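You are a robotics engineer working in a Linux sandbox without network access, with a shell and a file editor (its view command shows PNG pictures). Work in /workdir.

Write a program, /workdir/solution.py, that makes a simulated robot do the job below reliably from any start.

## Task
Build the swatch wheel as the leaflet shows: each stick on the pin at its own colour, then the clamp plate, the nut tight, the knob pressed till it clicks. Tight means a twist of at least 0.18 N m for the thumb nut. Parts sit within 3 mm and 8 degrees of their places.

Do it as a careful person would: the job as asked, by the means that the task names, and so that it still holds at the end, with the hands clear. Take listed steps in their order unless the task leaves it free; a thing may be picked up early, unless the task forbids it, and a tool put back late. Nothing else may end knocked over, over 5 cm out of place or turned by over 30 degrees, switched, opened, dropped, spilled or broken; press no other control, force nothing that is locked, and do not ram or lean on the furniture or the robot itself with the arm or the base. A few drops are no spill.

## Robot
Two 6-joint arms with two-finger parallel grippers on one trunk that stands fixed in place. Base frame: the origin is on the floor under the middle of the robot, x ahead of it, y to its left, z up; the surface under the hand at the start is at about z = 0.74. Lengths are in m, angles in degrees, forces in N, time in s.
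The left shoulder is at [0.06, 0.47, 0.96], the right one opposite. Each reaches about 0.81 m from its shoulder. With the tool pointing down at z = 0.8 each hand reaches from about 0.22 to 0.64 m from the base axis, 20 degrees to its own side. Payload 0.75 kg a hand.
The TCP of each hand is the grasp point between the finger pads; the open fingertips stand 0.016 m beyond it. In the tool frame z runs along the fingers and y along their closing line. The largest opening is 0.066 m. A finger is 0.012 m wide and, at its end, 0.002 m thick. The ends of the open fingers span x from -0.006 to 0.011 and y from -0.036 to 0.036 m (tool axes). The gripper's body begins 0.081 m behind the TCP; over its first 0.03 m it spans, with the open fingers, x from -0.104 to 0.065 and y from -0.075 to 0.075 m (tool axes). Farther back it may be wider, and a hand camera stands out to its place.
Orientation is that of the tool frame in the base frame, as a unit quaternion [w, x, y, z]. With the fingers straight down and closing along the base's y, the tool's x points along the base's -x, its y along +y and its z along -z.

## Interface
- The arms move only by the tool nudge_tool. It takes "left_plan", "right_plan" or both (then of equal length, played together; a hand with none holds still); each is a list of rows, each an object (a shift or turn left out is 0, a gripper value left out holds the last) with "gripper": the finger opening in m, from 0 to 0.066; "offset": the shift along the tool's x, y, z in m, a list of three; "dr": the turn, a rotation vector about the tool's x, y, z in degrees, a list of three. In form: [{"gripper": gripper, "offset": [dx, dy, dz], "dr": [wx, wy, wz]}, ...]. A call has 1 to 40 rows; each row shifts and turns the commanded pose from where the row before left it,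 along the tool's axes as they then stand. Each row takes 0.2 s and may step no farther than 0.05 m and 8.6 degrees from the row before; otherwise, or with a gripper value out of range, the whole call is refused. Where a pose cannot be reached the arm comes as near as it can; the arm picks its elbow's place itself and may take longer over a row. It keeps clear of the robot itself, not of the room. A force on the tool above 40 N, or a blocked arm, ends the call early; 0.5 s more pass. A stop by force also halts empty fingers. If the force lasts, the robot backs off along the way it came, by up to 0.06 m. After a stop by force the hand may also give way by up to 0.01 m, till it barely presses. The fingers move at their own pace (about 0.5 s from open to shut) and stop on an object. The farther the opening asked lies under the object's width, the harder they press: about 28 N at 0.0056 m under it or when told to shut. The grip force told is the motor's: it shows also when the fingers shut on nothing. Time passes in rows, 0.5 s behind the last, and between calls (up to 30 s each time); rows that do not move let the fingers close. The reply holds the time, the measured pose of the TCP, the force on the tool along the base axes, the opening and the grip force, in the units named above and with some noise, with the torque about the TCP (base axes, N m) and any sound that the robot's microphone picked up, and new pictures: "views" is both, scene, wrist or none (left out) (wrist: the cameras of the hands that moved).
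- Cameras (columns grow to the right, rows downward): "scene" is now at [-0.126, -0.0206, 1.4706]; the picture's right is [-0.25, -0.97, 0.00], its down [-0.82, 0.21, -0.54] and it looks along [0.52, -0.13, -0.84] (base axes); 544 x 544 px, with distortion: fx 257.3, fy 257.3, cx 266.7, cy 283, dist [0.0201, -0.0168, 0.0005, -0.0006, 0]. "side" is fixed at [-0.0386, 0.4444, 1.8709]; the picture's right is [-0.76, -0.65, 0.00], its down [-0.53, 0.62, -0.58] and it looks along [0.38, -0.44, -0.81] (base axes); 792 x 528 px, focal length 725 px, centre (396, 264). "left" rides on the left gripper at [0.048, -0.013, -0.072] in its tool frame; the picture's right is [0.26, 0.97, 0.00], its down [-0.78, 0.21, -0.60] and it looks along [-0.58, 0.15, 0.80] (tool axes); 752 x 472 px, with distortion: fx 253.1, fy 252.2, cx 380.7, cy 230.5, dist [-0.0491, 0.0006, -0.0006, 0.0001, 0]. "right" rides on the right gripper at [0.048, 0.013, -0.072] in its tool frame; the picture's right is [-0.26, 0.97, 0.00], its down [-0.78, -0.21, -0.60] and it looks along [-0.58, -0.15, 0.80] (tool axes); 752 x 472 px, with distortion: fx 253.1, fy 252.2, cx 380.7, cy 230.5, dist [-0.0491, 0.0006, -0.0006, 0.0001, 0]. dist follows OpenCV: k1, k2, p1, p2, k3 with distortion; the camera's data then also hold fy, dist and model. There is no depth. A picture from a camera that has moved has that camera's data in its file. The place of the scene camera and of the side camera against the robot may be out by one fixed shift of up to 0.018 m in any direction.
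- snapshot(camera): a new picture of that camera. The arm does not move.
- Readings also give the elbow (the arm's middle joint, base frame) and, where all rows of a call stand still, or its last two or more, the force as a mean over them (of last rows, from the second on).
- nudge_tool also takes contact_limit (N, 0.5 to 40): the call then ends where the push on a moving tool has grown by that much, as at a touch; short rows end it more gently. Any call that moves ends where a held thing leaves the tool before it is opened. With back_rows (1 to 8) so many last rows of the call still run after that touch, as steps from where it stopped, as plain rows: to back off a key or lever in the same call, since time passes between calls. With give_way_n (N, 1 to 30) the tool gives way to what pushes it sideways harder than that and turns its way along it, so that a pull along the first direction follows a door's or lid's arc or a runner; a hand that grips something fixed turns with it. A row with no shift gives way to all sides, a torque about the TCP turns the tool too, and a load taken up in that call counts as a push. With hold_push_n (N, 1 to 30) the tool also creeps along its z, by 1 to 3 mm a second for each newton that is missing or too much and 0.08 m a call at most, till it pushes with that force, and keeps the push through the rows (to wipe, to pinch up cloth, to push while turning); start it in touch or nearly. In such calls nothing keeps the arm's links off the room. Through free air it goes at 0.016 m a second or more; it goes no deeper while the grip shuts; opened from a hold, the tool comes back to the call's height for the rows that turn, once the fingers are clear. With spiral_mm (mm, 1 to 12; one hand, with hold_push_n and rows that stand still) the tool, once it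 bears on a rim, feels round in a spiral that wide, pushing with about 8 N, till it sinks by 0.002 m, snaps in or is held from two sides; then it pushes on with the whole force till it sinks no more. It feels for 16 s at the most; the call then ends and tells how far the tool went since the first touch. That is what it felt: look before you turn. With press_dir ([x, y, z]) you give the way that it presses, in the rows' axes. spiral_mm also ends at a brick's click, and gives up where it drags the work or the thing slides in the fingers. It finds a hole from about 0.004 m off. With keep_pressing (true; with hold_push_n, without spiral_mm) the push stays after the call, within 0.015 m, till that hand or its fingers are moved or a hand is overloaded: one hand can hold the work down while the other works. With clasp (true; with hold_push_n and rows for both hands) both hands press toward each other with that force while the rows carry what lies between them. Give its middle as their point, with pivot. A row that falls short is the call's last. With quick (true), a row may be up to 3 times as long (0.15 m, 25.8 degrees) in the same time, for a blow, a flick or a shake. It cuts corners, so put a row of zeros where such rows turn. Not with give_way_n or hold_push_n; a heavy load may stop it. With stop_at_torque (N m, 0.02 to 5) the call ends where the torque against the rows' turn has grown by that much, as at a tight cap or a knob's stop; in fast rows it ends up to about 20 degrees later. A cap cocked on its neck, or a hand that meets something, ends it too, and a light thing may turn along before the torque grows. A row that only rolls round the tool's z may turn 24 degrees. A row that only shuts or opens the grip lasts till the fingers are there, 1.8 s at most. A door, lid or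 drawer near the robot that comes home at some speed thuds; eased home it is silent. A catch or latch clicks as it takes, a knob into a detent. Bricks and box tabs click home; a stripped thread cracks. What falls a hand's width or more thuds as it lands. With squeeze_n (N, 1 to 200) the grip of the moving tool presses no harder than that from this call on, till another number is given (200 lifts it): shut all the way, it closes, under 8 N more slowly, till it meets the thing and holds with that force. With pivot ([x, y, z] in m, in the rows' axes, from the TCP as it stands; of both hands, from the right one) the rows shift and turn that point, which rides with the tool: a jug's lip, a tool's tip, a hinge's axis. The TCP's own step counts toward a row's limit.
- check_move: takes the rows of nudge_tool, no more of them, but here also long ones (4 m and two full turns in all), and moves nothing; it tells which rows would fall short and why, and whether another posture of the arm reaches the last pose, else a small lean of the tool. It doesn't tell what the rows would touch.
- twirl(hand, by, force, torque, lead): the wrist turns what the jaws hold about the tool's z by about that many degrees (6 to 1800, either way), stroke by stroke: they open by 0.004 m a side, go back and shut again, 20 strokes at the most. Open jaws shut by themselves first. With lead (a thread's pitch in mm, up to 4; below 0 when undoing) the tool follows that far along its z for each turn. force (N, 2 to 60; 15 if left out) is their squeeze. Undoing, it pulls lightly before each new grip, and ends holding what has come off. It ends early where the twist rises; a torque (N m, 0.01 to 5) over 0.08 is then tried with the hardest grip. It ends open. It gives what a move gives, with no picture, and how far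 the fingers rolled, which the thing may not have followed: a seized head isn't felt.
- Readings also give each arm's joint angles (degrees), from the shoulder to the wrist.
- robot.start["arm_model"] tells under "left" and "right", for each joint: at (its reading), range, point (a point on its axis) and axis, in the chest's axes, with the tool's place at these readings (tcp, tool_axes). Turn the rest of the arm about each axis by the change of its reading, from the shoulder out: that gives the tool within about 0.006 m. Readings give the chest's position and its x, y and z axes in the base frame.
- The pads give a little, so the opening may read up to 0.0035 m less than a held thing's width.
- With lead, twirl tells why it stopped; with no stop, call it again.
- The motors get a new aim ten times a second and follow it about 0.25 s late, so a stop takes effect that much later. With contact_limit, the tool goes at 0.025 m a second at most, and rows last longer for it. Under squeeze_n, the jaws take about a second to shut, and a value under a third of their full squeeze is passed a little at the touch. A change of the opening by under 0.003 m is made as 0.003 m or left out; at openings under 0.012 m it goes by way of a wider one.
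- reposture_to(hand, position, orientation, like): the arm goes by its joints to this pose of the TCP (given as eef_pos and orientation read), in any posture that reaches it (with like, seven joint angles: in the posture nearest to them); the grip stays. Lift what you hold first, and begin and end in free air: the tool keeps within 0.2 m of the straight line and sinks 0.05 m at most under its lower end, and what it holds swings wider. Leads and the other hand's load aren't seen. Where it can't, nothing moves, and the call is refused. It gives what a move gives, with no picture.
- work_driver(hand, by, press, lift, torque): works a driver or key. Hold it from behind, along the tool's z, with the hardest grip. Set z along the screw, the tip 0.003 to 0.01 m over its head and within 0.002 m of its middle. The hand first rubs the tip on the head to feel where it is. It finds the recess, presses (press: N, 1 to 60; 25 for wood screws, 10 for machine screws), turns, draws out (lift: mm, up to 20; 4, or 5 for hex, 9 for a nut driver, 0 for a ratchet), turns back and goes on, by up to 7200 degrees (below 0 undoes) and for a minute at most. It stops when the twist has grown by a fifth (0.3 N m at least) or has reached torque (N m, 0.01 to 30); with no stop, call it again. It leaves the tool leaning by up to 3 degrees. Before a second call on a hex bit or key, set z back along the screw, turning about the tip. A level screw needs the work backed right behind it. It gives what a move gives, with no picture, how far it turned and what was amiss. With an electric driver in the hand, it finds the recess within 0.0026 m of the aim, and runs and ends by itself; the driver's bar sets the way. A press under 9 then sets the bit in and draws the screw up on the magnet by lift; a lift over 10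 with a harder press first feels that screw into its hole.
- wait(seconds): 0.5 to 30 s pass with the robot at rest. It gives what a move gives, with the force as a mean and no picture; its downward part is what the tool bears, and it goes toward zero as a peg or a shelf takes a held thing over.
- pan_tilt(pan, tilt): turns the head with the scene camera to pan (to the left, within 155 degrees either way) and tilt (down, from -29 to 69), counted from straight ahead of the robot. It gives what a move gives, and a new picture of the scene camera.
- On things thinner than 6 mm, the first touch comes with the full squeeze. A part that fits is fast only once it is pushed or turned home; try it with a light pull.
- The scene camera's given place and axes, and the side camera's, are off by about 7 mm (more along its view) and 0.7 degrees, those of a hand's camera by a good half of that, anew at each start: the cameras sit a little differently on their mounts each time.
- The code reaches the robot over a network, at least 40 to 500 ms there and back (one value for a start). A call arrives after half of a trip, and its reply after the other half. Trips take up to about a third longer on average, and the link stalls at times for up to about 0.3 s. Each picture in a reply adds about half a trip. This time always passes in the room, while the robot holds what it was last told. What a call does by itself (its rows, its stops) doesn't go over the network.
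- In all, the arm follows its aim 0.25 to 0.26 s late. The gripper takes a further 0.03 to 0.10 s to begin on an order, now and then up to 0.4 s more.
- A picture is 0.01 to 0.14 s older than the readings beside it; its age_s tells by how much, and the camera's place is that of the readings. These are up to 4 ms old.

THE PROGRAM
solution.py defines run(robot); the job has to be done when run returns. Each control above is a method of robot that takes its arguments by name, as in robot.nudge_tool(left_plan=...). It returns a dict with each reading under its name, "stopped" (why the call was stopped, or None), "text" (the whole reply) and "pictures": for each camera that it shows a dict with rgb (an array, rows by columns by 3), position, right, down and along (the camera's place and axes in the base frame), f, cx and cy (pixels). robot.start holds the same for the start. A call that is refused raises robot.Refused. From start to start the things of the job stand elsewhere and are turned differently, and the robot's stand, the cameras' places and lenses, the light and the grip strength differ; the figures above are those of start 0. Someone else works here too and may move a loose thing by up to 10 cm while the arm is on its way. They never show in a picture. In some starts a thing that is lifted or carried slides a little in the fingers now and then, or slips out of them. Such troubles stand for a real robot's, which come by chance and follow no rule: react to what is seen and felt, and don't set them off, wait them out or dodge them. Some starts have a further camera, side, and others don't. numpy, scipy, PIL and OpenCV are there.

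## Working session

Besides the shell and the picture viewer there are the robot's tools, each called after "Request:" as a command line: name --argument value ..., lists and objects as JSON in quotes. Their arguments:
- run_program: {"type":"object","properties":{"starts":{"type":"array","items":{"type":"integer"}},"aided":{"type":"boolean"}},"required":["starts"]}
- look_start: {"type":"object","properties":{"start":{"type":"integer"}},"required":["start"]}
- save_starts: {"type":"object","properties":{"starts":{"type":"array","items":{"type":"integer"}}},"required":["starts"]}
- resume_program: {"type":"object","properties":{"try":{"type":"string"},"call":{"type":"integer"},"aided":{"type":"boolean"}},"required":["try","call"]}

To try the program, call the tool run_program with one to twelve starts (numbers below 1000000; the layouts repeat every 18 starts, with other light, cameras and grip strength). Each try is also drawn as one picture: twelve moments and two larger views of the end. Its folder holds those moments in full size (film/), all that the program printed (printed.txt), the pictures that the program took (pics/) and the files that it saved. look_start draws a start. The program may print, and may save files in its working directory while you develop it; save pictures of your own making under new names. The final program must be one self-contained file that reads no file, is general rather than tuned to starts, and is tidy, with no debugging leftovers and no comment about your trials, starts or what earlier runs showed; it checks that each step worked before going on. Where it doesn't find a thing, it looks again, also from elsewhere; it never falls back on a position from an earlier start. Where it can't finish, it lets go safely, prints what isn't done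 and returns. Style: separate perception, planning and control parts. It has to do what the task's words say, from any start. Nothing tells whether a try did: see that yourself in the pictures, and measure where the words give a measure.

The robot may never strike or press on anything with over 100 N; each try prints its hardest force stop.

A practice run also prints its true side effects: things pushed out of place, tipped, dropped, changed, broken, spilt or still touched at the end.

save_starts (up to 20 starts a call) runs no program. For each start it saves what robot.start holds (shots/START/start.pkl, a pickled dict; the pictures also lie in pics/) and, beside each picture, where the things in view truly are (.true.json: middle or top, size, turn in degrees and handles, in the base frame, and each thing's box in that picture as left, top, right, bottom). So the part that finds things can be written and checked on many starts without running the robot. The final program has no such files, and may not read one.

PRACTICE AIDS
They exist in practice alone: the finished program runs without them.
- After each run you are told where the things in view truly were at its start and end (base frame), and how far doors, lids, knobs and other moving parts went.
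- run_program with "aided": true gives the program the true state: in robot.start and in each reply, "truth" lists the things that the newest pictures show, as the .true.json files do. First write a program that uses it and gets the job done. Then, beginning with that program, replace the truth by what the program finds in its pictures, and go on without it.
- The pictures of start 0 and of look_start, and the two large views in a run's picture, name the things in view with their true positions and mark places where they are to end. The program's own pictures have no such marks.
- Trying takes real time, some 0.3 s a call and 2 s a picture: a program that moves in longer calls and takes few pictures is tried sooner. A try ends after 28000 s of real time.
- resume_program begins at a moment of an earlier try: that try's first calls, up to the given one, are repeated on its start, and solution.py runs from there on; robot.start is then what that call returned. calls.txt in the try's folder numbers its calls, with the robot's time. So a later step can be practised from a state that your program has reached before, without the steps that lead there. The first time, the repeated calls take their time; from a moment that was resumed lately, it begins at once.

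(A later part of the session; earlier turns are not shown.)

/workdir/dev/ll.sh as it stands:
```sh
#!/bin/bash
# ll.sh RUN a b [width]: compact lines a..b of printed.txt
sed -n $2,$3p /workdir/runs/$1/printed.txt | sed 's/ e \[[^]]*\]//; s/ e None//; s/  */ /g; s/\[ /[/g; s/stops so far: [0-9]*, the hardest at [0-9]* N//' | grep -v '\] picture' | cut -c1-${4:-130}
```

```bash
cd /workdir && cat src/d_kinematics.py
```

```text
# ======================================================================================
# Planning: what an arm can reach, and how
# ======================================================================================

class Kinematics:
    """Waist, shoulder, elbow, forearm roll, wrist pitch and wrist roll of one arm."""

    JOINTS = [0, 1, 3, 4, 5, 6]
    GRIPPER_MIDDLE, GRIPPER_RADIUS = (0.014, 0, -0.115), 0.092
    BODY_EDGE = (0.151, 0.881)      # x and z of the body's upper front edge

    def __init__(self, start, side):
        model = start["arm_model"][side]
        chest = pose(np.array(start["chest axes"]).T, start["chest position"])
        self.home = np.array(model["at"])[self.JOINTS]
        self.range = np.array(model["range"])[self.JOINTS]
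        self.points = apply(chest, model["point"])[self.JOINTS]
        self.axes = unit(np.array(model["axis"])[self.JOINTS] @ chest[:3, :3].T)
        self.tool = chest @ pose(Rotation.from_matrix(np.array(model["tool_axes"]).T).as_matrix(), model["tcp"])
        self.shoulder = self.points[1]

    def _chain(self, q):
        rotations = Rotation.from_rotvec(self.axes * (q - self.home)[:, None], degrees=True).as_matrix()
        t, axes, points = np.eye(4), [], []
        for axis, point, rotation in zip(self.axes, self.points, rotations):
            axes.append(t[:3, :3] @ axis)
            points.append(apply(t, point))
            t = t @ pose(rotation, point - rotation @ point)
        t = t @ self.tool
        return t, np.hstack([np.cross(axes, t[:3, 3] - np.array(points)), axes]).T

    def forward(self, q):
        return self._chain(q)[0]

    def solve(self, target, seed):
        """The joint angles nearest to seed that give the pose, or None."""
        q = np.array(seed, float)
        for _ in range(30):
            t, jacobian = self._chain(q)
            move, rotation = difference(target, t)
            error = np.r_[move, np.radians(rotation)]
            if np.abs(error).max() < 1e-6:
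                return q
            step = np.degrees(np.linalg.solve(jacobian.T @ jacobian + 1e-6 * np.eye(6), jacobian.T @ error))
            q += step * min(1.0, 25.0 / np.abs(step).max())
        return None

    def posture(self, target):
        """The elbow-up posture for a pose, or None."""
        waist = self.bearing(target[:3, 3] - 0.2 * target[:3, 2]) - self.bearing(self.points[5])
        seed = np.array([self.home[0] + waist * np.sign(self.axes[0, 2]), 35.0, 75.0, 0.0, 70.0, 0.0])
        seed[5] = rotvec(inverse(self.forward(seed)) @ target)[2] * np.sign(self.axes[5] @ self.tool[:3, 2])
        q = self.solve(target, seed)
        if q is not None:
            q[5] = wrap(q[5])
        return q

    def bearing(self, point):
        return heading(point - self.shoulder)

    def room(self, target):
        """How far the posture for a pose stays inside the joints' useful ranges; the wrist's roll needs least.

        Two millimetres between the gripper and the robot's own body count as a degree.
        """
        q = self.posture(target)
        if q is None:
            return -90.0
        low = np.maximum(self.range[:, 0], [-175, -30, 27, -75, 16, -175])
        high = np.minimum(self.range[:, 1], [175, 70, 135, 75, 126, 175])
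        clearance = norm(np.maximum(apply(target, self.GRIPPER_MIDDLE)[::2] - self.BODY_EDGE, 0)) - self.GRIPPER_RADIUS
        return float(min((np.minimum(q - low, high - q) * [1, 1, 1, 1, 1, 4]).min(), clearance / (2 * MM)))


def fingers_down(position, yaw):
    """A tool pose with its x axis, the camera's side, toward yaw."""
    return flat(position, yaw) @ turn(x=180)


def leaning(t, toward, lean):
    """The pose tipped about its origin, so that the fingertips swing toward a heading."""
    return displaced(t, 0, polar(lean, toward - 90))


TRAVEL_HEIGHT = TABLE + 0.135
HOVER = 0.04
AMPLE = 7.0             # with so many degrees of room in its joints, an arm needs no better posture
BENCH = 0.31            # at this x the wheel is clear of the robot and the boards, and both hands reach it upright
SHORT_WAY = 0.011       # the wheel is not drawn by less than this
STICK_GRIP = 23 * MM    # from a stick's hole to where it is held
STROKE = 300            # how far the wrist turns the nut with one grip
# Where a hole is tried, one place after another, about where its peg is thought to be.
SEEKING = polar(np.array([0, 0, 0, 0.9, 0.9, 0.9, 0.9, 0.9, 0.9, 1.7, 1.7, 1.7, 1.7]) * MM, 137.5 * np.arange(13))
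PAD = shift(-4 * MM, 0, -16 * MM)       # from the middle of the fingertips' ends to the TCP
NUT_HOLD = shift(z=0.016) @ turn(x=180)     # the nut in the tool frame, while it is turned


def headroom(arm, t):
    """The room that the joints have at a pose and above it."""
    return -1.0 if t is None else min(arm.room(t), arm.room(raised(t, HOVER)))


def first_good(candidates, room, enough=AMPLE):
    """The first candidate with enough room; else the one with clearly the most, or None if none has any."""
    best, most = None, 0.0
    for candidate in candidates:
        value = room(candidate)
        if value >= enough:
            return candidate
        if value > most:
            best, most = candidate, value + 0.5
    return best


def roomiest(arm, candidates, enough=AMPLE):
    return first_good(candidates, lambda t: headroom(arm, t), enough)


def overhead(arm, t):
    """The pose lifted to the travel height, and drawn in as far as that needs."""
    lifted = raised(t, max(TRAVEL_HEIGHT - t[2, 3], 0))
    inward = polar(-1, arm.kin.bearing(t[:3, 3]))
    drawn = [displaced(lifted, inward * distance) for distance in (0, 0.015, 0.03, 0.05)]
    return max(drawn, key=lambda t: min(round(arm.room(t) / 3), 5))


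def parking(arm):
    return fingers_down([0.35, 0.46 * arm.sign, TRAVEL_HEIGHT + 0.02], 180)


def viewpoint(arm, spot, distance, swivel=0.0):
    """A tool pose from which the camera sees a spot clear of the fingers."""
    bearing = arm.kin.bearing(spot)
    sight = arm.mount[:3, 3] + distance * unit(np.array([-0.2, 0.05 * arm.sign, 1.0]))
    poses = (leaning(fingers_down(spot, bearing + 180 + swivel), bearing, lean) @ shift(*-sight)
             for lean in (0, 8, 16, 24, 32, 40, -10, -20))
    return roomiest(arm, (raised(t, max(TRAVEL_HEIGHT - t[2, 3], 0)) for t in poses), 5)


def search_spots(near):
    """Places all over the table's reachable part, the nearest first."""
    spots = [np.array([x, y, BOARD]) for x in (0.26, 0.38, 0.5, 0.61) for y in np.arange(-0.5, 0.51, 0.2)]
    return sorted(spots, key=lambda spot: norm(spot - near))


def supply_spots(part):
    """Where the search for a part begins: the sticks are laid out in front of the round parts."""
    return [np.array([0.485 if isinstance(part, Stick) else 0.6, y, BOARD + 4 * MM]) for y in (-0.24, -0.4, 0.18, 0.34)]


def stick_grip(stick, lean=0.0, twist=0.0):
    """Across the shaft, with the camera over the hole and the fingertips a little under the underside."""
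    tips = stick @ shift(STICK_GRIP, 0, (5 * np.sin(np.radians(abs(lean))) - 4) * MM)
    return tips @ turn(z=twist) @ turn(y=180 + lean) @ PAD


def round_grip(part, place, toward, lean, swivel=0.0):
    """From above with the part's axis through the TCP, the fingertips swung toward a heading."""
    middle = place + UP * (part.grip_floor + 7 * MM)
    depth = 16 * MM - (4.5 * MM - 9 * MM * np.sin(np.radians(lean))) / np.cos(np.radians(lean))
    return leaning(fingers_down(middle, toward + 180 + swivel), toward, lean) @ shift(z=-depth)


def grips_for(arm, part, t):
    """The ways in which an arm can take a part that lies at a pose, the handiest first."""
    if isinstance(part, Stick):
        stick = flat(t[:3, 3], heading(t[:3, 0])) if tilt_of(t) < 6 else t
        grips = [roomiest(arm, (stick_grip(stick, lean, twist) for twist in (0, 3, -3, 6, -6, 8, -8)))
                 for lean in (0, 3, -3, 6, -6, 9, -9, 12, 15, 18, 21, 24)]
    else:
        bearing = arm.kin.bearing(t[:3, 3])
        grips = [roomiest(arm, (round_grip(part, t[:3, 3], bearing, lean) for lean in range(0, 40, 3)))]
    rooms = [headroom(arm, grip) for grip in grips]
    return [grip for grip, room in zip(grips, rooms) if room > 0 and room >= min(4, max(rooms))]


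def grip_for(arm, part, t, wheel):
    """The handiest grip that also leaves room to thread the part onto the wheel; None if it cannot be taken."""
    grips = grips_for(arm, part, t)
    best = first_good(grips, lambda grip: room_to_thread(arm, wheel, part, expected_hold(part, grip, t)))
    return grips[0] if grips and best is None else best


def expected_hold(part, grip, t):
    """A part's pose in the tool frame once the closing fingers have lined it up."""
    hold = inverse(grip) @ t
    if isinstance(part, Stick):
        along = hold[:3, 0]
        hold = pose(rot([0, np.degrees(np.arctan2(-along[2], along[0])), 0]), hold[:3, 3])
    hold[1, 3] = 0.0
    return hold


def drag_goal(wheel, place):
    """From between the boards the wheel is first drawn nearly straight back; a turn allows for the arm's give."""
    (move, (_, _, yaw)), back = difference(place, wheel), wheel[0, 3] - place[0, 3]
    aside = np.clip(move[1], -back / 4, back / 4) if back > 0.06 else move[1]
    return displaced(wheel, [-back, aside, 0], UP * (yaw + np.clip(yaw, -3, 3)) * (back < 0.15))


def post_grip(arm, wheel, height, goal):
    """Across the post so that a finger pushes it toward the goal, as nearly as the reach allows."""
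    middle = wheel[:3, 3] + UP * height
    bearing = arm.kin.bearing(middle)
    aside = (heading(goal[:3, 3] - middle) - bearing) % 180 - 90
    ways = [(bearing + share * aside, lean) for share in (1, 0.75, 0.5, 0) for lean in range(0, 45, 4)]
    return roomiest(arm, (leaning(fingers_down(middle, toward + 180), toward, lean) @ shift(-3.5 * MM)
                          for toward, lean in ways + [(bearing, lean) for lean in (48, 52, 56)]), 5)


def rim_grip(arm, wheel):
    """Straight down across the rim, between the places of two sticks."""
    middles = apply(wheel, polar((RIM_INNER + RIM_OUTER) / 2, np.arange(18, 360, 36), -5.5 * MM))
    return roomiest(arm, (fingers_down(middle, heading(middle - wheel[:3, 3]) + 90 * arm.sign) @ PAD
                          for middle in sorted(middles, key=lambda middle: norm(middle - arm.kin.shoulder))))


def wheel_grip(arm, wheel, goal, fitted):
    """The grip for moving the wheel to a goal, and the width there. The post would slip in a mere turn."""
    if norm((goal - wheel)[:2, 3]) < SHORT_WAY:
        return rim_grip(arm, wheel), RIM_OUTER - RIM_INNER
    if Nut.name in fitted:
        return post_grip(arm, wheel, NUT_SEAT + 0.017, goal), Nut.width
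    if Plate.name in fitted:
        return post_grip(arm, wheel, 0.031, goal), Plate.width
    return post_grip(arm, wheel, 0.027, goal), 2 * POST_RADIUS


def drag_route(arm, wheel, goal):
    """The tool poses that take the gripped wheel toward a goal, as far as they can be reached."""
    (move, rotation), grip, route = difference(goal, wheel), inverse(wheel) @ arm.pose, []
    for share in np.linspace(0, 1, int(max(norm(move) / 0.012, norm(rotation) / 4)) + 2)[1:]:
        t = displaced(wheel, share * move * [1, 1, 0], share * rotation) @ grip
        if arm.room(t) < 2 and len(route) > 2:
            break
        route.append(t)
    return route


def upright_holds(arm, place, hold):
    """Tool poses that hold a part upright at a place, the handiest first."""
    yaw = arm.kin.bearing(place) + 180 - heading(inverse(hold)[:3, 0])
    return [flat(place, yaw + swivel) @ inverse(hold) for swivel in (0, 25, -25, 50, -50, 80, -80, 110, -110)]


def threading_pose(arm, wheel, part, hold):
    """The tool pose that holds a part on the tip of its pin or post, or None."""
    if isinstance(part, Stick):
        return roomiest(arm, [wheel @ seat(part.name) @ shift(z=PIN_HEIGHT) @ inverse(hold)])
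    return roomiest(arm, upright_holds(arm, wheel[:3, 3] + UP * POST_HEIGHT, hold))


def room_to_thread(arm, wheel, part, hold):
    return headroom(arm, threading_pose(arm, wheel, part, hold))


def turning_grip(arm, wheel, height):
    """Straight down about the nut at a height, with the wrist wound back for a stroke."""
    return flat(wheel[:3, 3] + UP * height, arm.kin.bearing(wheel[:3, 3]) + 180 + STROKE / 2) @ inverse(NUT_HOLD)


def pressing_pose(arm, wheel):
    """With the shut fingertips on the knob's top."""
    top = wheel[:3, 3] + UP * (KNOB_SEAT + KNOB_HEIGHT)
    return fingers_down(top, arm.kin.bearing(top) + 180) @ PAD


def room_for(tasks, wheel):
    """The least room that the arms have for threading; a task is an arm, a part, and the holds to choose from."""
    least = AMPLE
    for arm, part, holds in tasks:
        most = -1.0
        for hold in holds:
            most = max(most, room_to_thread(arm, wheel, part, hold))
            if most >= least:
                break
        least = min(least, most)
        if least <= 0:
            break
    return least


def bench_place(tasks, wheel):
    """A pose for the wheel, other than the one it has, that suits the tasks; None if there is none."""
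    ways = sorted(product((0, 20), (0, 12, -12, 28, -28, 55, -55), (0, 8, -8, 16, -16, 24, -24)),
                  key=lambda way: np.abs(way).sum())
    places = [flat([BENCH + x * MM, y * MM, wheel[2, 3]], heading(wheel[:3, 0]) + yaw) for x, y, yaw in ways]
    places = [place for place, (_, _, yaw) in zip(places, ways) if yaw or norm((place - wheel)[:2, 3]) > SHORT_WAY]
    return first_good(places, lambda place: room_for(tasks, place))
```

```bash
cd /workdir && dev/ll.sh 028_start76 649 797 150 | grep -v "find_wheel" | cut -c1-120
```

```text
# put_on_post thumb nut
# take right thumb nut
 [404 615] l 3 [295.9 3.2 873.8] q [63 32 80 1 57 0] F [1.0, -3.3, -4.4] g 65.7 0 tw 0.00
 [405 617] l repost [352.6 459.7 900.8] q [2 -5 129 0 54 2] F [9.0, -0.9, -1.6] g 65.7 0 tw 0.01
 [406 620] r repost [602.3 -196.5 872.8] q [27 51 46 0 71 0] F [-16.3, -8.9, -0.6] g 65.8 0 tw -0.07
 [407 622] r 7 [615.4 -189.2 804.4] q [27 60 42 0 66 0] F [-2.3, -0.6, 2.1] g 65.8 0 tw 0.05
 find thumb nut [619. -188.2 746.8] -> [619. -191.5 746.9] tilt(0.5 0.6) yaw 13.1 s1.00 n54
 [409 624] r 7 [617. -193.4 785.2] q [27 61 43 0 63 0] F [3.5, 1.0, 3.5] g 49.8 0 tw 0.05
 [410 626] r 5 [615.8 -193.1 768.6] q [27 62 44 0 62 1] F [-2.3, -0.8, 2.9] g 49.8 0 tw 0.08
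 [411 627] r 2 [615.3 -193.5 766.4] q [27 63 44 0 62 1] F [-6.9, -3.4, 3.4] g 49.8 0 tw 0.05
 [412 628] r 1 [616. -192.4 765.6] q [27 62 44 0 61 1] F [10.2, 4.6, 7.2] g 27.7 33 tw 0.07
 [413 630] r 4 [615.3 -192.5 790.2] q [27 60 44 0 64 1] F [2.0, 0.8, -5.4] g 27.7 33 tw -0.01
 held_pose thumb nut False -> [0.2 -0.1 18.7] tilt(-12.5 0.7) yaw -166.5
 [415 632] r 4 [602.2 -199.2 871.1] q [27 50 47 0 71 1] F [17.8, 8.7, -2.3] g 27.7 33 tw 0.07
 [416 634] r repost [298.9 0.3 875.9] q [63 32 81 1 55 -1] F [6.4, 12.8, -1.5] g 27.7 33 tw 0.05
 held_pose thumb nut False -> [-0.1 -0. 19.3] tilt(-12.2 0.2) yaw -166.5
# thread_post right
 [418 637] r 8 [298.9 -1.5 855.8] q [63 33 82 0 52 0] F [1.8, 1.6, 3.4] g 27.7 32 tw 0.07
 held_pose thumb nut False -> [0.1 -0.1 19.1] tilt(-12.3 0.0) yaw -166.5
 offset right -> [0.5 1.2 7.9]
 [420 640] r 7 [298.5 -2.4 853. ] q [63 34 82 0 52 0] F [1.5, 2.5, 3.5] g 27.7 33 tw 0.08
 [421 642] r 7 [297.1 -2.1 851.6] q [63 33 82 0 52 0] F [-0.9, -0.2, 3.1] g 27.7 33 tw 0.05
 [422 644] r 7 [297.8 -2.9 852.7] q [63 33 82 0 52 0] F [1.4, 1.3, 3.7] g 27.7 33 tw 0.06
 [423 645] r 2 [298.1 -2.7 850.7] q [63 34 82 0 52 0] F [-0.3, 0.7, 3.1] g 27.7 34 tw 0.04
 [424 646] r 2 [298.2 -2.3 848.9] q [63 34 82 0 51 0] F [0.3, 2.9, 3.2] g 27.7 33 tw 0.06
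 [425 647] r 2 [297.8 -2.3 848.4] q [63 34 82 0 51 0] F [2.1, 0.7, 8.8] g 27.7 33 tw 0.01
 held_pose thumb nut False -> [0.2 0.1 19. ] tilt(-12.5 -0.4) yaw -166.5
 offset right -> [-0.7 0.3 0.4]
 [427 650] r 3 [297. -2.8 853.2] q [63 33 82 0 52 0] F [-0.2, -0.3, -5.1] g 27.7 33 tw 0.05
 [428 651] r 6 [298.5 -3. 852.2] q [63 33 83 0 51 0] F [0.3, 2.7, 3.7] g 27.7 33 tw 0.04
 [429 652] r 2 [298. -3. 850.9] q [63 33 83 0 51 0] F [1.5, 2.1, 3.8] g 27.7 33 tw 0.07
 [430 653] r 2 [297.5 -2.9 848.7] q [63 33 83 0 51 0] F [2.2, 1.5, 2.7] g 27.7 33 tw 0.06
 [431 654] r 2 [297.6 -2.8 848. ] q [63 34 83 0 51 1] F [1.6, 0.1, 5.8] g 27.7 32 tw -0.01
 [432 656] r 2 [297.8 -2.8 847.8] q [63 34 83 0 51 0] F [0.3, -1.1, 9.7] g 27.8 33 tw -0.04
 held_pose thumb nut False -> [0.4 0. 18.9] tilt(-13.7 0.1) yaw -166.5
 offset right -> [-0.7 -0.3 0. ]
 [434 658] r 3 [297.8 -3.1 852.5] q [63 33 83 0 51 0] F [0.2, -1.2, -5.6] g 27.8 33 tw -0.00
 [435 660] r 6 [298.3 -3.2 850.9] q [63 33 84 0 49 0] F [1.3, -0.5, 2.1] g 27.8 33 tw 0.06
 [436 661] r 2 [298. -2.9 849.8] q [63 33 84 0 49 0] F [0.8, 1.0, 4.1] g 27.8 33 tw 0.05
 [437 662] r 2 [297.9 -2.6 848.3] q [63 33 84 0 49 0] F [1.9, 0.6, 4.1] g 27.8 32 tw 0.01
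 [438 663] r 2 [297.9 -2.6 848.2] q [63 33 84 0 49 0] F [0.2, 0.0, 7.5] g 27.8 33 tw -0.04
 held_pose thumb nut False -> [0.5 -0. 18.8] tilt(-13.8 0.2) yaw -166.5
 offset right -> [-0.6 0.2 0.5]
 [440 665] r 3 [297.9 -2.3 854.6] q [63 32 84 0 50 0] F [2.4, 5.2, -4.5] g 27.8 33 tw -0.02
 [441 667] r 6 [299. -2.1 851.7] q [63 33 83 1 50 0] F [1.1, 1.7, 3.6] g 27.8 32 tw 0.09
 [442 668] r 2 [298.6 -2.1 849.5] q [63 33 84 0 50 0] F [0.0, 0.1, 3.6] g 27.8 33 tw 0.04
 [443 669] r 2 [298.8 -1.5 848.5] q [63 33 84 0 49 0] F [1.4, 1.9, 3.7] g 27.8 33 tw 0.04
 [444 670] r 2 [298.9 -1.3 848.5] q [63 33 84 0 49 0] F [1.4, 1.0, 5.3] g 27.8 33 tw 0.05
 [445 671] r 2 [299. -0.8 848.3] q [63 33 84 0 49 0] F [0.3, 2.7, 8.0] g 27.7 34 tw 0.05
 held_pose thumb nut False -> [0.1 -0.1 19.4] tilt(-14.5 -0.0) yaw -166.4
 offset right -> [1. 2.3 0.6]
 [447 673] r 3 [299.2 -0.1 854. ] q [63 33 83 0 50 0] F [0.4, 2.7, -5.0] g 27.7 33 tw 0.07
 [448 675] r 6 [296.3 -3.5 851.2] q [63 32 86 0 48 0] F [0.9, 1.8, 3.7] g 27.7 33 tw 0.09
 [449 676] r 2 [296.4 -3.2 849.8] q [63 32 86 0 48 0] F [1.0, 2.6, 3.7] g 27.7 33 tw 0.05
 [450 677] r 2 [296.4 -2.9 848.3] q [63 32 86 0 47 0] F [1.6, 1.1, 4.1] g 27.7 33 tw 0.08
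 [451 678] r 2 [296.6 -2.5 848.3] q [63 32 85 0 47 1] F [2.6, 2.9, 10.7] g 27.7 32 tw -0.01
 held_pose thumb nut False -> [0.1 -0.2 19.3] tilt(-14.7 0.1) yaw -166.4
 offset right -> [-1.4 1. 0.3]
 [453 681] r 3 [296.2 -1.9 855.2] q [63 32 85 0 48 0] F [2.1, 4.9, -4.1] g 27.7 33 tw 0.02
 [454 682] r 6 [298.7 -4.4 852.7] q [63 32 85 0 48 0] F [1.4, 2.3, 3.6] g 27.7 32 tw 0.07
 [455 684] r 2 [298.3 -4.5 851. ] q [63 32 85 0 48 0] F [1.5, 0.6, 3.2] g 27.7 33 tw 0.07
 [456 685] r 2 [298.6 -4. 848.9] q [63 32 85 0 48 0] F [0.8, 0.2, 3.8] g 27.7 32 tw 0.07
 [457 686] r 2 [298.7 -3.9 847.7] q [63 33 85 0 47 0] F [1.0, 1.3, 3.5] g 27.7 33 tw 0.07
 [458 687] r 2 [298.6 -3.7 847.5] q [63 33 85 0 47 0] F [-0.5, -0.9, 5.9] g 27.7 32 tw 0.03
 held_pose thumb nut False -> [0.2 -0.1 19.2] tilt(-14.9 0.2) yaw -166.4
 offset right -> [0.5 -0. -0.4]
 [460 689] r 3 [297.8 -4.1 853.1] q [63 32 85 0 48 0] F [0.3, 0.0, -6.3] g 27.7 33 tw 0.04
 [461 691] r 6 [299. -1.8 851.5] q [63 32 85 0 48 0] F [0.6, 2.0, 4.5] g 27.7 32 tw 0.05
 [462 693] r 7 [297.8 -2.5 852.4] q [63 32 85 1 48 0] F [1.5, 2.7, 3.4] g 27.7 32 tw 0.11
 [463 694] r 2 [297.6 -2.4 850.3] q [63 32 85 1 47 0] F [1.5, 1.5, 3.6] g 27.7 33 tw 0.08
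 [464 695] r 2 [297.5 -2.2 848.9] q [63 32 85 1 47 0] F [0.7, 1.4, 2.8] g 27.7 32 tw 0.07
 [465 696] r 2 [297.8 -1.7 848.4] q [63 32 86 1 47 0] F [2.5, 3.7, 9.1] g 27.7 33 tw 0.05
 held_pose thumb nut False -> [0.2 -0.1 19.2] tilt(-14.8 -0.0) yaw -166.4
 offset right -> [-0.3 2. 0.4]
 [467 698] r 3 [297.7 -1.2 855.9] q [63 32 85 1 48 0] F [1.3, 3.8, -5.0] g 27.7 32 tw 0.06
 [468 700] r 6 [297.1 -4. 852.3] q [63 32 86 0 48 0] F [1.1, 0.1, 4.7] g 27.7 33 tw 0.04
 [469 702] r 7 [296.8 -4.6 851.7] q [63 32 86 0 47 0] F [0.7, 0.2, 3.2] g 27.7 33 tw 0.02
 [470 703] r 2 [296.4 -4.6 850. ] q [63 32 86 0 47 0] F [1.6, 1.8, 3.4] g 27.7 33 tw 0.08
 [471 704] r 2 [296.8 -4.2 848.6] q [63 32 86 0 47 0] F [2.3, 1.5, 3.5] g 27.7 33 tw 0.09
 [472 705] r 2 [296.8 -4.1 847.8] q [63 32 86 0 47 1] F [0.8, -1.3, 4.9] g 27.7 33 tw 0.09
 [473 706] r 2 [297. -4. 847.6] q [63 32 86 0 47 0] F [-0.1, -1.5, 5.6] g 27.7 33 tw 0.03
 held_pose thumb nut False -> [0.3 -0.1 19.1] tilt(-15.0 0.1) yaw -166.4
 offset right -> [-1. -0.6 -0.2]
 [475 709] r 3 [297.2 -4.5 853.8] q [63 31 86 0 47 0] F [0.3, 0.4, -6.2] g 27.7 33 tw 0.02
 [476 711] r 7 [298.6 -3.4 851.5] q [63 32 85 0 48 -1] F [0.4, -2.2, 2.2] g 27.7 33 tw 0.11
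 [477 712] r 2 [298.4 -3.3 850.4] q [63 32 85 0 48 0] F [0.8, 1.1, 4.0] g 27.7 33 tw 0.05
 [478 713] r 2 [298.7 -2.9 849.2] q [63 32 85 0 48 0] F [1.4, 1.6, 3.7] g 27.7 33 tw 0.08
 [479 714] r 2 [298.9 -2.4 848.3] q [63 33 85 0 47 -1] F [0.8, 2.5, 4.6] g 27.7 33 tw 0.07
 [480 715] r 2 [299.1 -2. 848.1] q [63 33 85 0 47 0] F [0.5, 1.5, 9.4] g 27.6 32 tw 0.07
 held_pose thumb nut False -> [0.5 -0.1 19. ] tilt(-16.6 -0.0) yaw -166.3
 offset right -> [0.8 1.3 0.4]
 [482 717] r 3 [299. -1.4 855.3] q [63 32 85 1 48 0] F [0.7, 0.9, -5.6] g 27.6 33 tw -0.03
 [483 719] r 7 [295.6 -3.6 851.7] q [63 31 88 0 44 0] F [1.5, 1.0, 2.6] g 27.6 33 tw 0.02
 [484 721] r 7 [295.4 -3.3 851.6] q [63 31 88 0 44 1] F [-0.1, 0.6, 2.6] g 27.6 33 tw 0.01
 [485 723] r 7 [296. -3.4 851.7] q [63 31 87 0 45 0] F [1.2, 2.7, 4.4] g 27.6 33 tw 0.05
 [486 724] r 2 [296.3 -3. 849.9] q [63 31 87 0 45 0] F [1.1, 1.5, 3.9] g 27.6 33 tw 0.04
 [487 725] r 2 [296.2 -2.8 848.7] q [63 31 87 0 45 0] F [0.8, 1.4, 2.9] g 27.6 33 tw 0.05
 [488 726] r 2 [296.6 -2.1 848. ] q [63 32 87 0 44 0] F [0.8, 0.5, 5.2] g 27.6 32 tw 0.06
 [489 727] r 2 [296.7 -1.8 848. ] q [63 32 88 0 44 0] F [1.8, 2.4, 9.8] g 27.6 33 tw 0.05
 held_pose thumb nut False -> [0.4 -0.1 19. ] tilt(-16.6 -0.3) yaw -166.3
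 offset right -> [-1.3 2. 0.6]
 [491 730] r 3 [296.7 -1. 856.6] q [63 31 87 0 45 0] F [4.0, 7.2, -3.5] g 27.6 32 tw -0.00
 [492 732] r 7 [298.2 -5.5 852. ] q [63 31 88 0 45 0] F [1.0, 2.9, 3.6] g 27.6 32 tw 0.09
 [493 733] r 2 [298.3 -5.1 850.1] q [63 31 88 0 44 0] F [0.6, 2.4, 3.0] g 27.6 32 tw 0.10
 [494 734] r 2 [298.3 -5.3 848.6] q [63 31 88 0 44 0] F [1.3, 1.2, 3.1] g 27.6 32 tw 0.08
 [495 735] r 2 [298.4 -4.5 847.7] q [63 31 88 0 44 0] F [0.7, 0.9, 4.3] g 27.6 32 tw 0.09
 [496 736] r 2 [298.1 -4.8 845.1] q [63 32 88 0 44 0] F [0.8, 1.8, 4.6] g 27.6 32 tw 0.05
 [497 737] r 2 [297.9 -5. 843.6] q [63 32 88 0 43 0] F [1.2, 2.6, 3.9] g 27.6 33 tw 0.06
 [498 738] r 2 [297.9 -5. 842.2] q [63 32 88 0 43 0] F [0.6, 3.4, 4.6] g 27.6 32 tw 0.06
 held_pose thumb nut False -> [0.7 -0.1 18.6] tilt(-17.3 0.2) yaw -166.2
 offset right -> [-0.3 -1.4 -5.3]
 [500 740] r 4 [296.8 -5.4 831.5] q [63 33 89 0 42 0] F [0.4, 0.9, 3.3] g 26.3 28 tw -0.02
 [501 741] r 2 [296.8 -5.4 831.5] q [63 33 89 0 42 0] F [0.6, -0.9, 3.7] g 26.3 28 tw -0.03
 [502 742] r 2 [296.8 -5.4 831.5] q [63 33 89 0 42 0] F [0.1, -0.9, 6.2] g 26.3 28 tw -0.02
 [503 745] r 1 [296.6 -5.3 831.5] q [63 33 89 0 42 0] F [1.1, 4.1, 0.4] g 37.2 0 tw 0.05
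 [504 746] r 5 [297.2 -5.9 867.5] q [63 29 87 0 47 1] F [0.4, -0.6, -5.2] g 37.2 0 tw -0.04
 [505 747] r 1 [297.5 -5.8 868.7] q [63 29 87 0 47 0] F [-0.5, -1.2, -5.9] g 66.0 0 tw -0.03
 height_on_post thumb nut -> 0.030140612548912316
# tighten_nut
```

```bash
cd /workdir && grep "find [a-z]* \[" runs/02[0-8]_*/printed.txt | grep -v "clamp\|thumb\|gem" | grep -v "750\. *\] ->\|746\. *\] ->" | sed 's/runs\/\([^/]*\)\/.*find \([a-z]*\) \(.*\)-> \(\[[^]]*\]\).* s\([0-9.]*\) n\([0-9]*\).*/\5 \6 \2 \1 \3 \4/' | sort -n | head -14; echo; grep -c "not where it was" runs/02[0-8]_*/printed.txt | grep -v ":0"
```

```text
0.62 42 brown 026_start45 [ 490.9 -291.4  753.3]  [ 529.3 -395.2  757.6]
0.62 47 teal 028_start72 [ 485. -240.  786.]  [ 531.2 -397.8  778.5]
0.63 48 black 021_start10 [485. 180. 786.]  [549.3 308.1 779.6]
0.63 48 blue 021_start1 [485. 180. 786.]  [525.5 319.6 776. ]
0.63 48 brown 021_start0 [ 485. -240.  786.]  [ 531.4 -374.5  775.3]
0.63 48 pink 026_start49 [ 485. -240.  786.]  [ 480.9 -371.1  774.7]
0.63 48 teal 023_start36 [ 485. -240.  786.]  [ 531.6 -400.8  775. ]
0.64 49 black 023_start20 [ 260. -100.  786.]  [329.4   9.6 791.1]
0.64 49 blue 023_start26 [485. 180. 786.]  [528.2 320.3 776.6]
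0.64 49 brown 027_start47 [ 485. -240.  786.]  [ 529.3 -385.7  782.8]
0.66 50 blue 020_start1 [485. 180. 786.]  [526.  320.  774.5]
0.66 50 brown 021_start11 [ 485. -240.  786.]  [ 529.1 -385.8  782.1]
0.66 50 brown 021_start9 [ 485. -240.  786.]  [ 526.4 -381.3  777.9]
0.66 50 brown 026_start47 [ 485. -240.  786.]  [ 528.7 -385.4  782.6]

runs/020_start6/printed.txt:5
runs/020_start8/printed.txt:4
runs/021_start0/printed.txt:1
runs/021_start1/printed.txt:1
runs/021_start13/printed.txt:1
runs/023_start19/printed.txt:1
runs/023_start26/printed.txt:1
runs/026_start42/printed.txt:1
runs/026_start49/printed.txt:1
runs/027_start47/printed.txt:1
runs/027_start63/printed.txt:1
runs/027_start67/printed.txt:1
runs/028_start73/printed.txt:1
runs/028_start77/printed.txt:3
```

```bash
cd /workdir && grep "find [a-z]* \[" runs/02[0-8]_*/printed.txt | grep -v "clamp\|thumb\|gem" | grep -v "\[ *[0-9]*\. *-*[0-9]*\. *[0-9]*\. *\] ->" | sed 's/runs\/\([^/]*\)\/.*find \([a-z]*\) \(.*\)-> \(\[[^]]*\]\).* s\([0-9.]*\) n\([0-9]*\).*/\5 \6 \2 \1 \3 \4/' | sort -n | head -14; cat src/c2_wheel.py
```

```text
0.62 42 brown 026_start45 [ 490.9 -291.4  753.3]  [ 529.3 -395.2  757.6]
0.67 51 black 023_start20 [329.4   9.6 791.1]  [332.8  14.7 790.7]
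0.74 56 purple 023_start33 [283.   -2.2 783.7]  [284.   -3.4 785.1]
0.75 56 pink 023_start26 [304.5  -4.3 746. ]  [304.   33.7 769.7]
0.75 57 brown 023_start39 [ 518.9 -291.3  745.2]  [ 533.7 -293.9  749.4]
0.75 57 pink 023_start26 [304.   33.7 769.7]  [301.5  26.8 783.6]
0.76 58 teal 020_start5 [313.7  38.1 746. ]  [336.  109.7 741.5]
0.76 58 teal 028_start72 [ 531.2 -397.8  778.5]  [ 539.3 -425.3  758.6]
0.79 60 brown 021_start6 [ 528.7 -348.3  748.6]  [ 534.3 -343.2  755.5]
0.79 60 red 021_start6 [ 527.5 -313.1  748.5]  [ 534.8 -308.9  756.6]
0.80 61 black 028_start72 [331.3 -26.1 791.3]  [330.8 -28.  786.2]
0.80 61 blue 023_start40 [538.1 337.9 739.1]  [534.  331.6 757.7]
0.80 61 purple 021_start6 [ 526.  -277.4  749.5]  [ 534.3 -274.7  755.9]
0.80 61 purple 026_start49 [ 528.4 -279.4  755.3]  [ 534.8 -273.9  757.1]


# ---- The wheel -----------------------------------------------------------------------

def wheel_outline(eye):
    """The borders of the coloured sectors, and the hub and rim where they cut across them."""
    floor, tops = [], []
    for middle in np.arange(0, 360, 36):
        arc = middle + np.linspace(-12.5, 12.5, 8)
        for side in (-1, 1):
            angle = middle + side * SECTOR_HALF
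            floor.append(level_edges(polar(np.linspace(44, 66, 10) * MM, angle, SECTOR_FLOOR),
                                     polar(side, angle + 90)))
        floor += [round_edge(SECTOR_INNER, SECTOR_FLOOR, -1, arc), round_edge(SECTOR_OUTER, SECTOR_FLOOR, 1, arc)]
        tops += [round_edge(HUB_RADIUS, 0, -1, arc), round_edge(RIM_INNER, 0, 1, arc)]
    floor, tops = joined(floor), joined(tops)

    def sighted(points, z):
        return (points + (eye - points) * ((z - points[:, 2]) / (eye[2] - points[:, 2]))[:, None])[:, :2]

    over, under = norm(sighted(floor[0], 0)), sighted(tops[0], SECTOR_FLOOR)
    off_middle = np.abs((np.degrees(np.arctan2(under[:, 1], under[:, 0])) + 18) % 36 - 18)
    on_colour = (norm(under) > SECTOR_INNER + MM) & (norm(under) < SECTOR_OUTER - MM) & (off_middle < SECTOR_HALF - 1.5)
    return joined([floor[:, (over > HUB_RADIUS + MM) & (over < RIM_INNER - MM)], tops[:, on_colour]])


def wheel_guesses(view, near, span, yaws, count=3):
    """The likeliest poses of the wheel about a place, from its ring of colours."""
    step = 3 * MM
    cells = int(SECTOR_OUTER / step)
    points, colours, seen = view.plan(near + UP * SECTOR_FLOOR, span + cells * step, step)
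    picture = hue_and_light(colours)
    picture = (picture - np.float32([0, 0, 0, 0.3])) * seen[..., None]
    palette = hue_and_light(np.array(list(COLOURS.values())))
    palette -= palette.mean(0)
    x, y = np.mgrid[-cells:cells + 1, -cells:cells + 1] * step
    ring = (np.abs(np.hypot(x, y) - 54 * MM) < 12 * MM)[..., None]
    scores = []
    for yaw in yaws:
        sector = np.round((yaw - np.degrees(np.arctan2(y, x))) / 36).astype(int) % 10
        scores.append(cv2.matchTemplate(picture, palette[sector] * ring, cv2.TM_CCORR))
    scores = np.array(scores)
    return [flat(points[row + cells, column + cells] - UP * SECTOR_FLOOR, yaws[scores[:, row, column].argmax()])
            for row, column in peaks_of(scores.max(0), count, 3)]


def stick_solid(t):
    """A stick's shaft and nail as convex solids."""
    def box(x0, x1, width, height):
        return apply(t, [(x, y, z) for x in (x0, x1) for y in (-width / 2, width / 2) for z in (0, height)])
    return [box(STICK_END, NAIL_START, STICK_WIDTH, STICK_THICKNESS), box(NAIL_START, NAIL_TIP, NAIL_WIDTH, 6 * MM)]


def drum_solid(t, radius, bottom, top):
    return apply(t, np.vstack([polar(radius, np.arange(0, 360, 20), z) for z in (bottom, top)]))


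def wheel_load(t, fitted):
    """What hides parts of the wheel, given the names of the things on it."""
    solids = [stick_solid(t @ seat(name))[0] for name in fitted if name in COLOURS]
    if Plate.name in fitted:
        solids += Plate.solids(t @ shift(z=PLATE_SEAT)) + [drum_solid(t, NUT_RADIUS, PLATE_HEIGHT, POST_HEIGHT)]
    return solids


def fit_wheel(view, guess, fitted, tilt):
    """The rim's wall can pass for the sectors' border, so a poor fit is also tried nearer and farther."""
    def refined(t, reaches=(3, 2, 2)):
        return fit_outline(view.behind(*wheel_load(t, fitted)), view.white, 12, wheel_outline, t,
                           [0.01, 0.01, 0.015, tilt, tilt, 8], reaches, guess)

    fit = refined(refined(guess, (8, 6, 4)).pose)
    if 0.4 < fit.support < 0.87:
        ray = apply(fit.pose, UP * SECTOR_FLOOR) - view.eye
        other = max((refined(displaced(fit.pose, ray * lift / ray[2])) for lift in (-6 * MM, 6 * MM)),
                    key=lambda fit: fit.support)
        return other if other.support > fit.support + 0.02 else fit
    return fit


def rough_wheel(view, guess, fitted):
    """A better guess for a wheel that is close to the camera, where a small error is many pixels."""
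    scale = view.focal[0] / norm(guess[:3, 3] - view.eye)
    reaches = [max(int(scale * reach * MM), 6) for reach in (14, 11, 8, 5)]
    return fit_outline(view.behind(*wheel_load(guess, fitted)), view.white, 25, wheel_outline, guess,
                       [0.015, 0.015, 0.015, 2, 2, 3], reaches).pose


def find_wheel(view, expected, fitted, tilt, known):
    """The wheel at or about a pose, or None; tilt is how far from level it may seem to be.

    Glare and shade may hide much of its outline, so less of it will do where it is known to stand.
    """
    def by_colours(span, swing):
        yaws = heading(expected[:3, 0]) + np.arange(-swing, swing + 1, 4)
        for lift in (0, -8 * MM, 8 * MM):
            yield wheel_guesses(view, np.r_[expected[:2, 3], HUB_HEIGHT + lift], span, yaws)

    def guess_groups():
        if known:
            yield [expected]
            yield from by_colours(0.02, 12)
            yield [rough_wheel(view, expected, fitted)]
        yield from by_colours(0.13, 180)

    best, most = None, 0.55
    for index, guesses in enumerate(guess_groups()):
        for guess in guesses:
            fit = fit_wheel(view, guess, fitted, tilt)
            merit = fit.support - 15 * max(abs(fit.pose[2, 3] - HUB_HEIGHT) - 5 * MM, 0)
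            merit += 0.15 * (known and norm((fit.pose - expected)[:3, 3]) < 3 * MM)
            if merit > most and tilt_of(fit.pose) < 12 and fit.count >= 40 and sectors_match(view, fit.pose, fitted):
                best, most = fit, merit + 0.02
            if most > 0.85:
                return best
        if index and most > 0.74:
            break
    return best


def sectors_match(view, t, fitted):
    """Whether the colours lie as the pose has them; the outline alone also fits a sector further on."""
    clear, palette = view.behind(*wheel_load(t, fitted)), hue_and_light(np.array(list(COLOURS.values())))
    patch = polar(np.linspace(50, 64, 5)[:, None] * MM, np.linspace(-12, 12, 9), SECTOR_FLOOR).reshape(-1, 3)
    misses = np.zeros(10)
    for index in range(10):
        points = apply(t @ turn(z=-36 * index), patch)
        seen = clear.sees(points)
        if seen.sum() >= 5:
            misses += np.roll(norm(palette - np.median(hue_and_light(view.colours(points))[seen], 0)), -index)
    return misses.argmin() == 0
```

```bash
cd /workdir && grep "slipped out\|leaves the tool\|left the" runs/0[12]*/printed.txt | grep -v "^\S*:  \[" | cut -c1-140 | head -30; grep -h "Trying again" runs/02[3-8]_*/printed.txt | sed 's/the [a-z]* stick/the X stick/' | sort | uniq -c | sort -rn | cut -c1-170
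```

```text
runs/012_start4/printed.txt:Trying again: stopped in row 1 (right hand): the held thing left the tool; the commanded pose is now the measure
runs/012_start4/printed.txt:Trying again: stopped in row 7 (right hand): the held thing left the tool; the commanded pose is now the measure
runs/012_start4/printed.txt:Trying again: stopped in row 7 (right hand): the held thing left the tool; the commanded pose is now the measure
runs/012_start4/printed.txt:Trying again: stopped in row 15 (left hand): the held thing left the tool; the commanded pose is now the measure
runs/013_start0/printed.txt:Trying again: stopped in row 11 (right hand): the held thing left the tool; the commanded pose is now the measur
runs/013_start7/printed.txt:Trying again: stopped in row 16 (right hand): the held thing left the tool; the commanded pose is now the measur
runs/026_start39/printed.txt:Trying again: the orange stick has slipped out
runs/026_start39/printed.txt:Trying again: the pink stick has slipped out
runs/027_start47/printed.txt:Trying again: stopped in row 5 (left hand): the held thing left the tool; the commanded pose is now the measure
runs/027_start65/printed.txt:Trying again: stopped (left hand): the held thing left the tool; the commanded pose is now the measured one
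     15 Trying again: the fingers have lost the nut
     12 Trying again: the wheel has moved
     12 Trying again: the X stick is not on its pin
     11 Trying again: the X stick is not where it was
      9 Trying again: the X stick does not go onto its pin
      8 Trying again: a place is out of reach
      5 Trying again: the X stick is nowhere to be seen
      4 Trying again: the gem knob is nowhere to be seen
      2 Trying again: the X stick has slipped out
      1 Trying again: the knob is not on the post
      1 Trying again: the fingers have missed the nut
      1 Trying again: the fingers do not open
      1 Trying again: the X stick has tipped in the fingers
      1 Trying again: stopped in row 6 (left hand): the force on the tool passed its limit at 50 N (the readings are from after the stop); the commanded pose is now the m
      1 Trying again: stopped in row 5 (left hand): the held thing left the tool; the commanded pose is now the measured one
      1 Trying again: stopped in row 5 (left hand): the force on the tool passed its limit at 56 N (the readings are from after the stop); the commanded pose is now the m
      1 Trying again: stopped (left hand): the held thing left the tool; the commanded pose is now the measured one
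```

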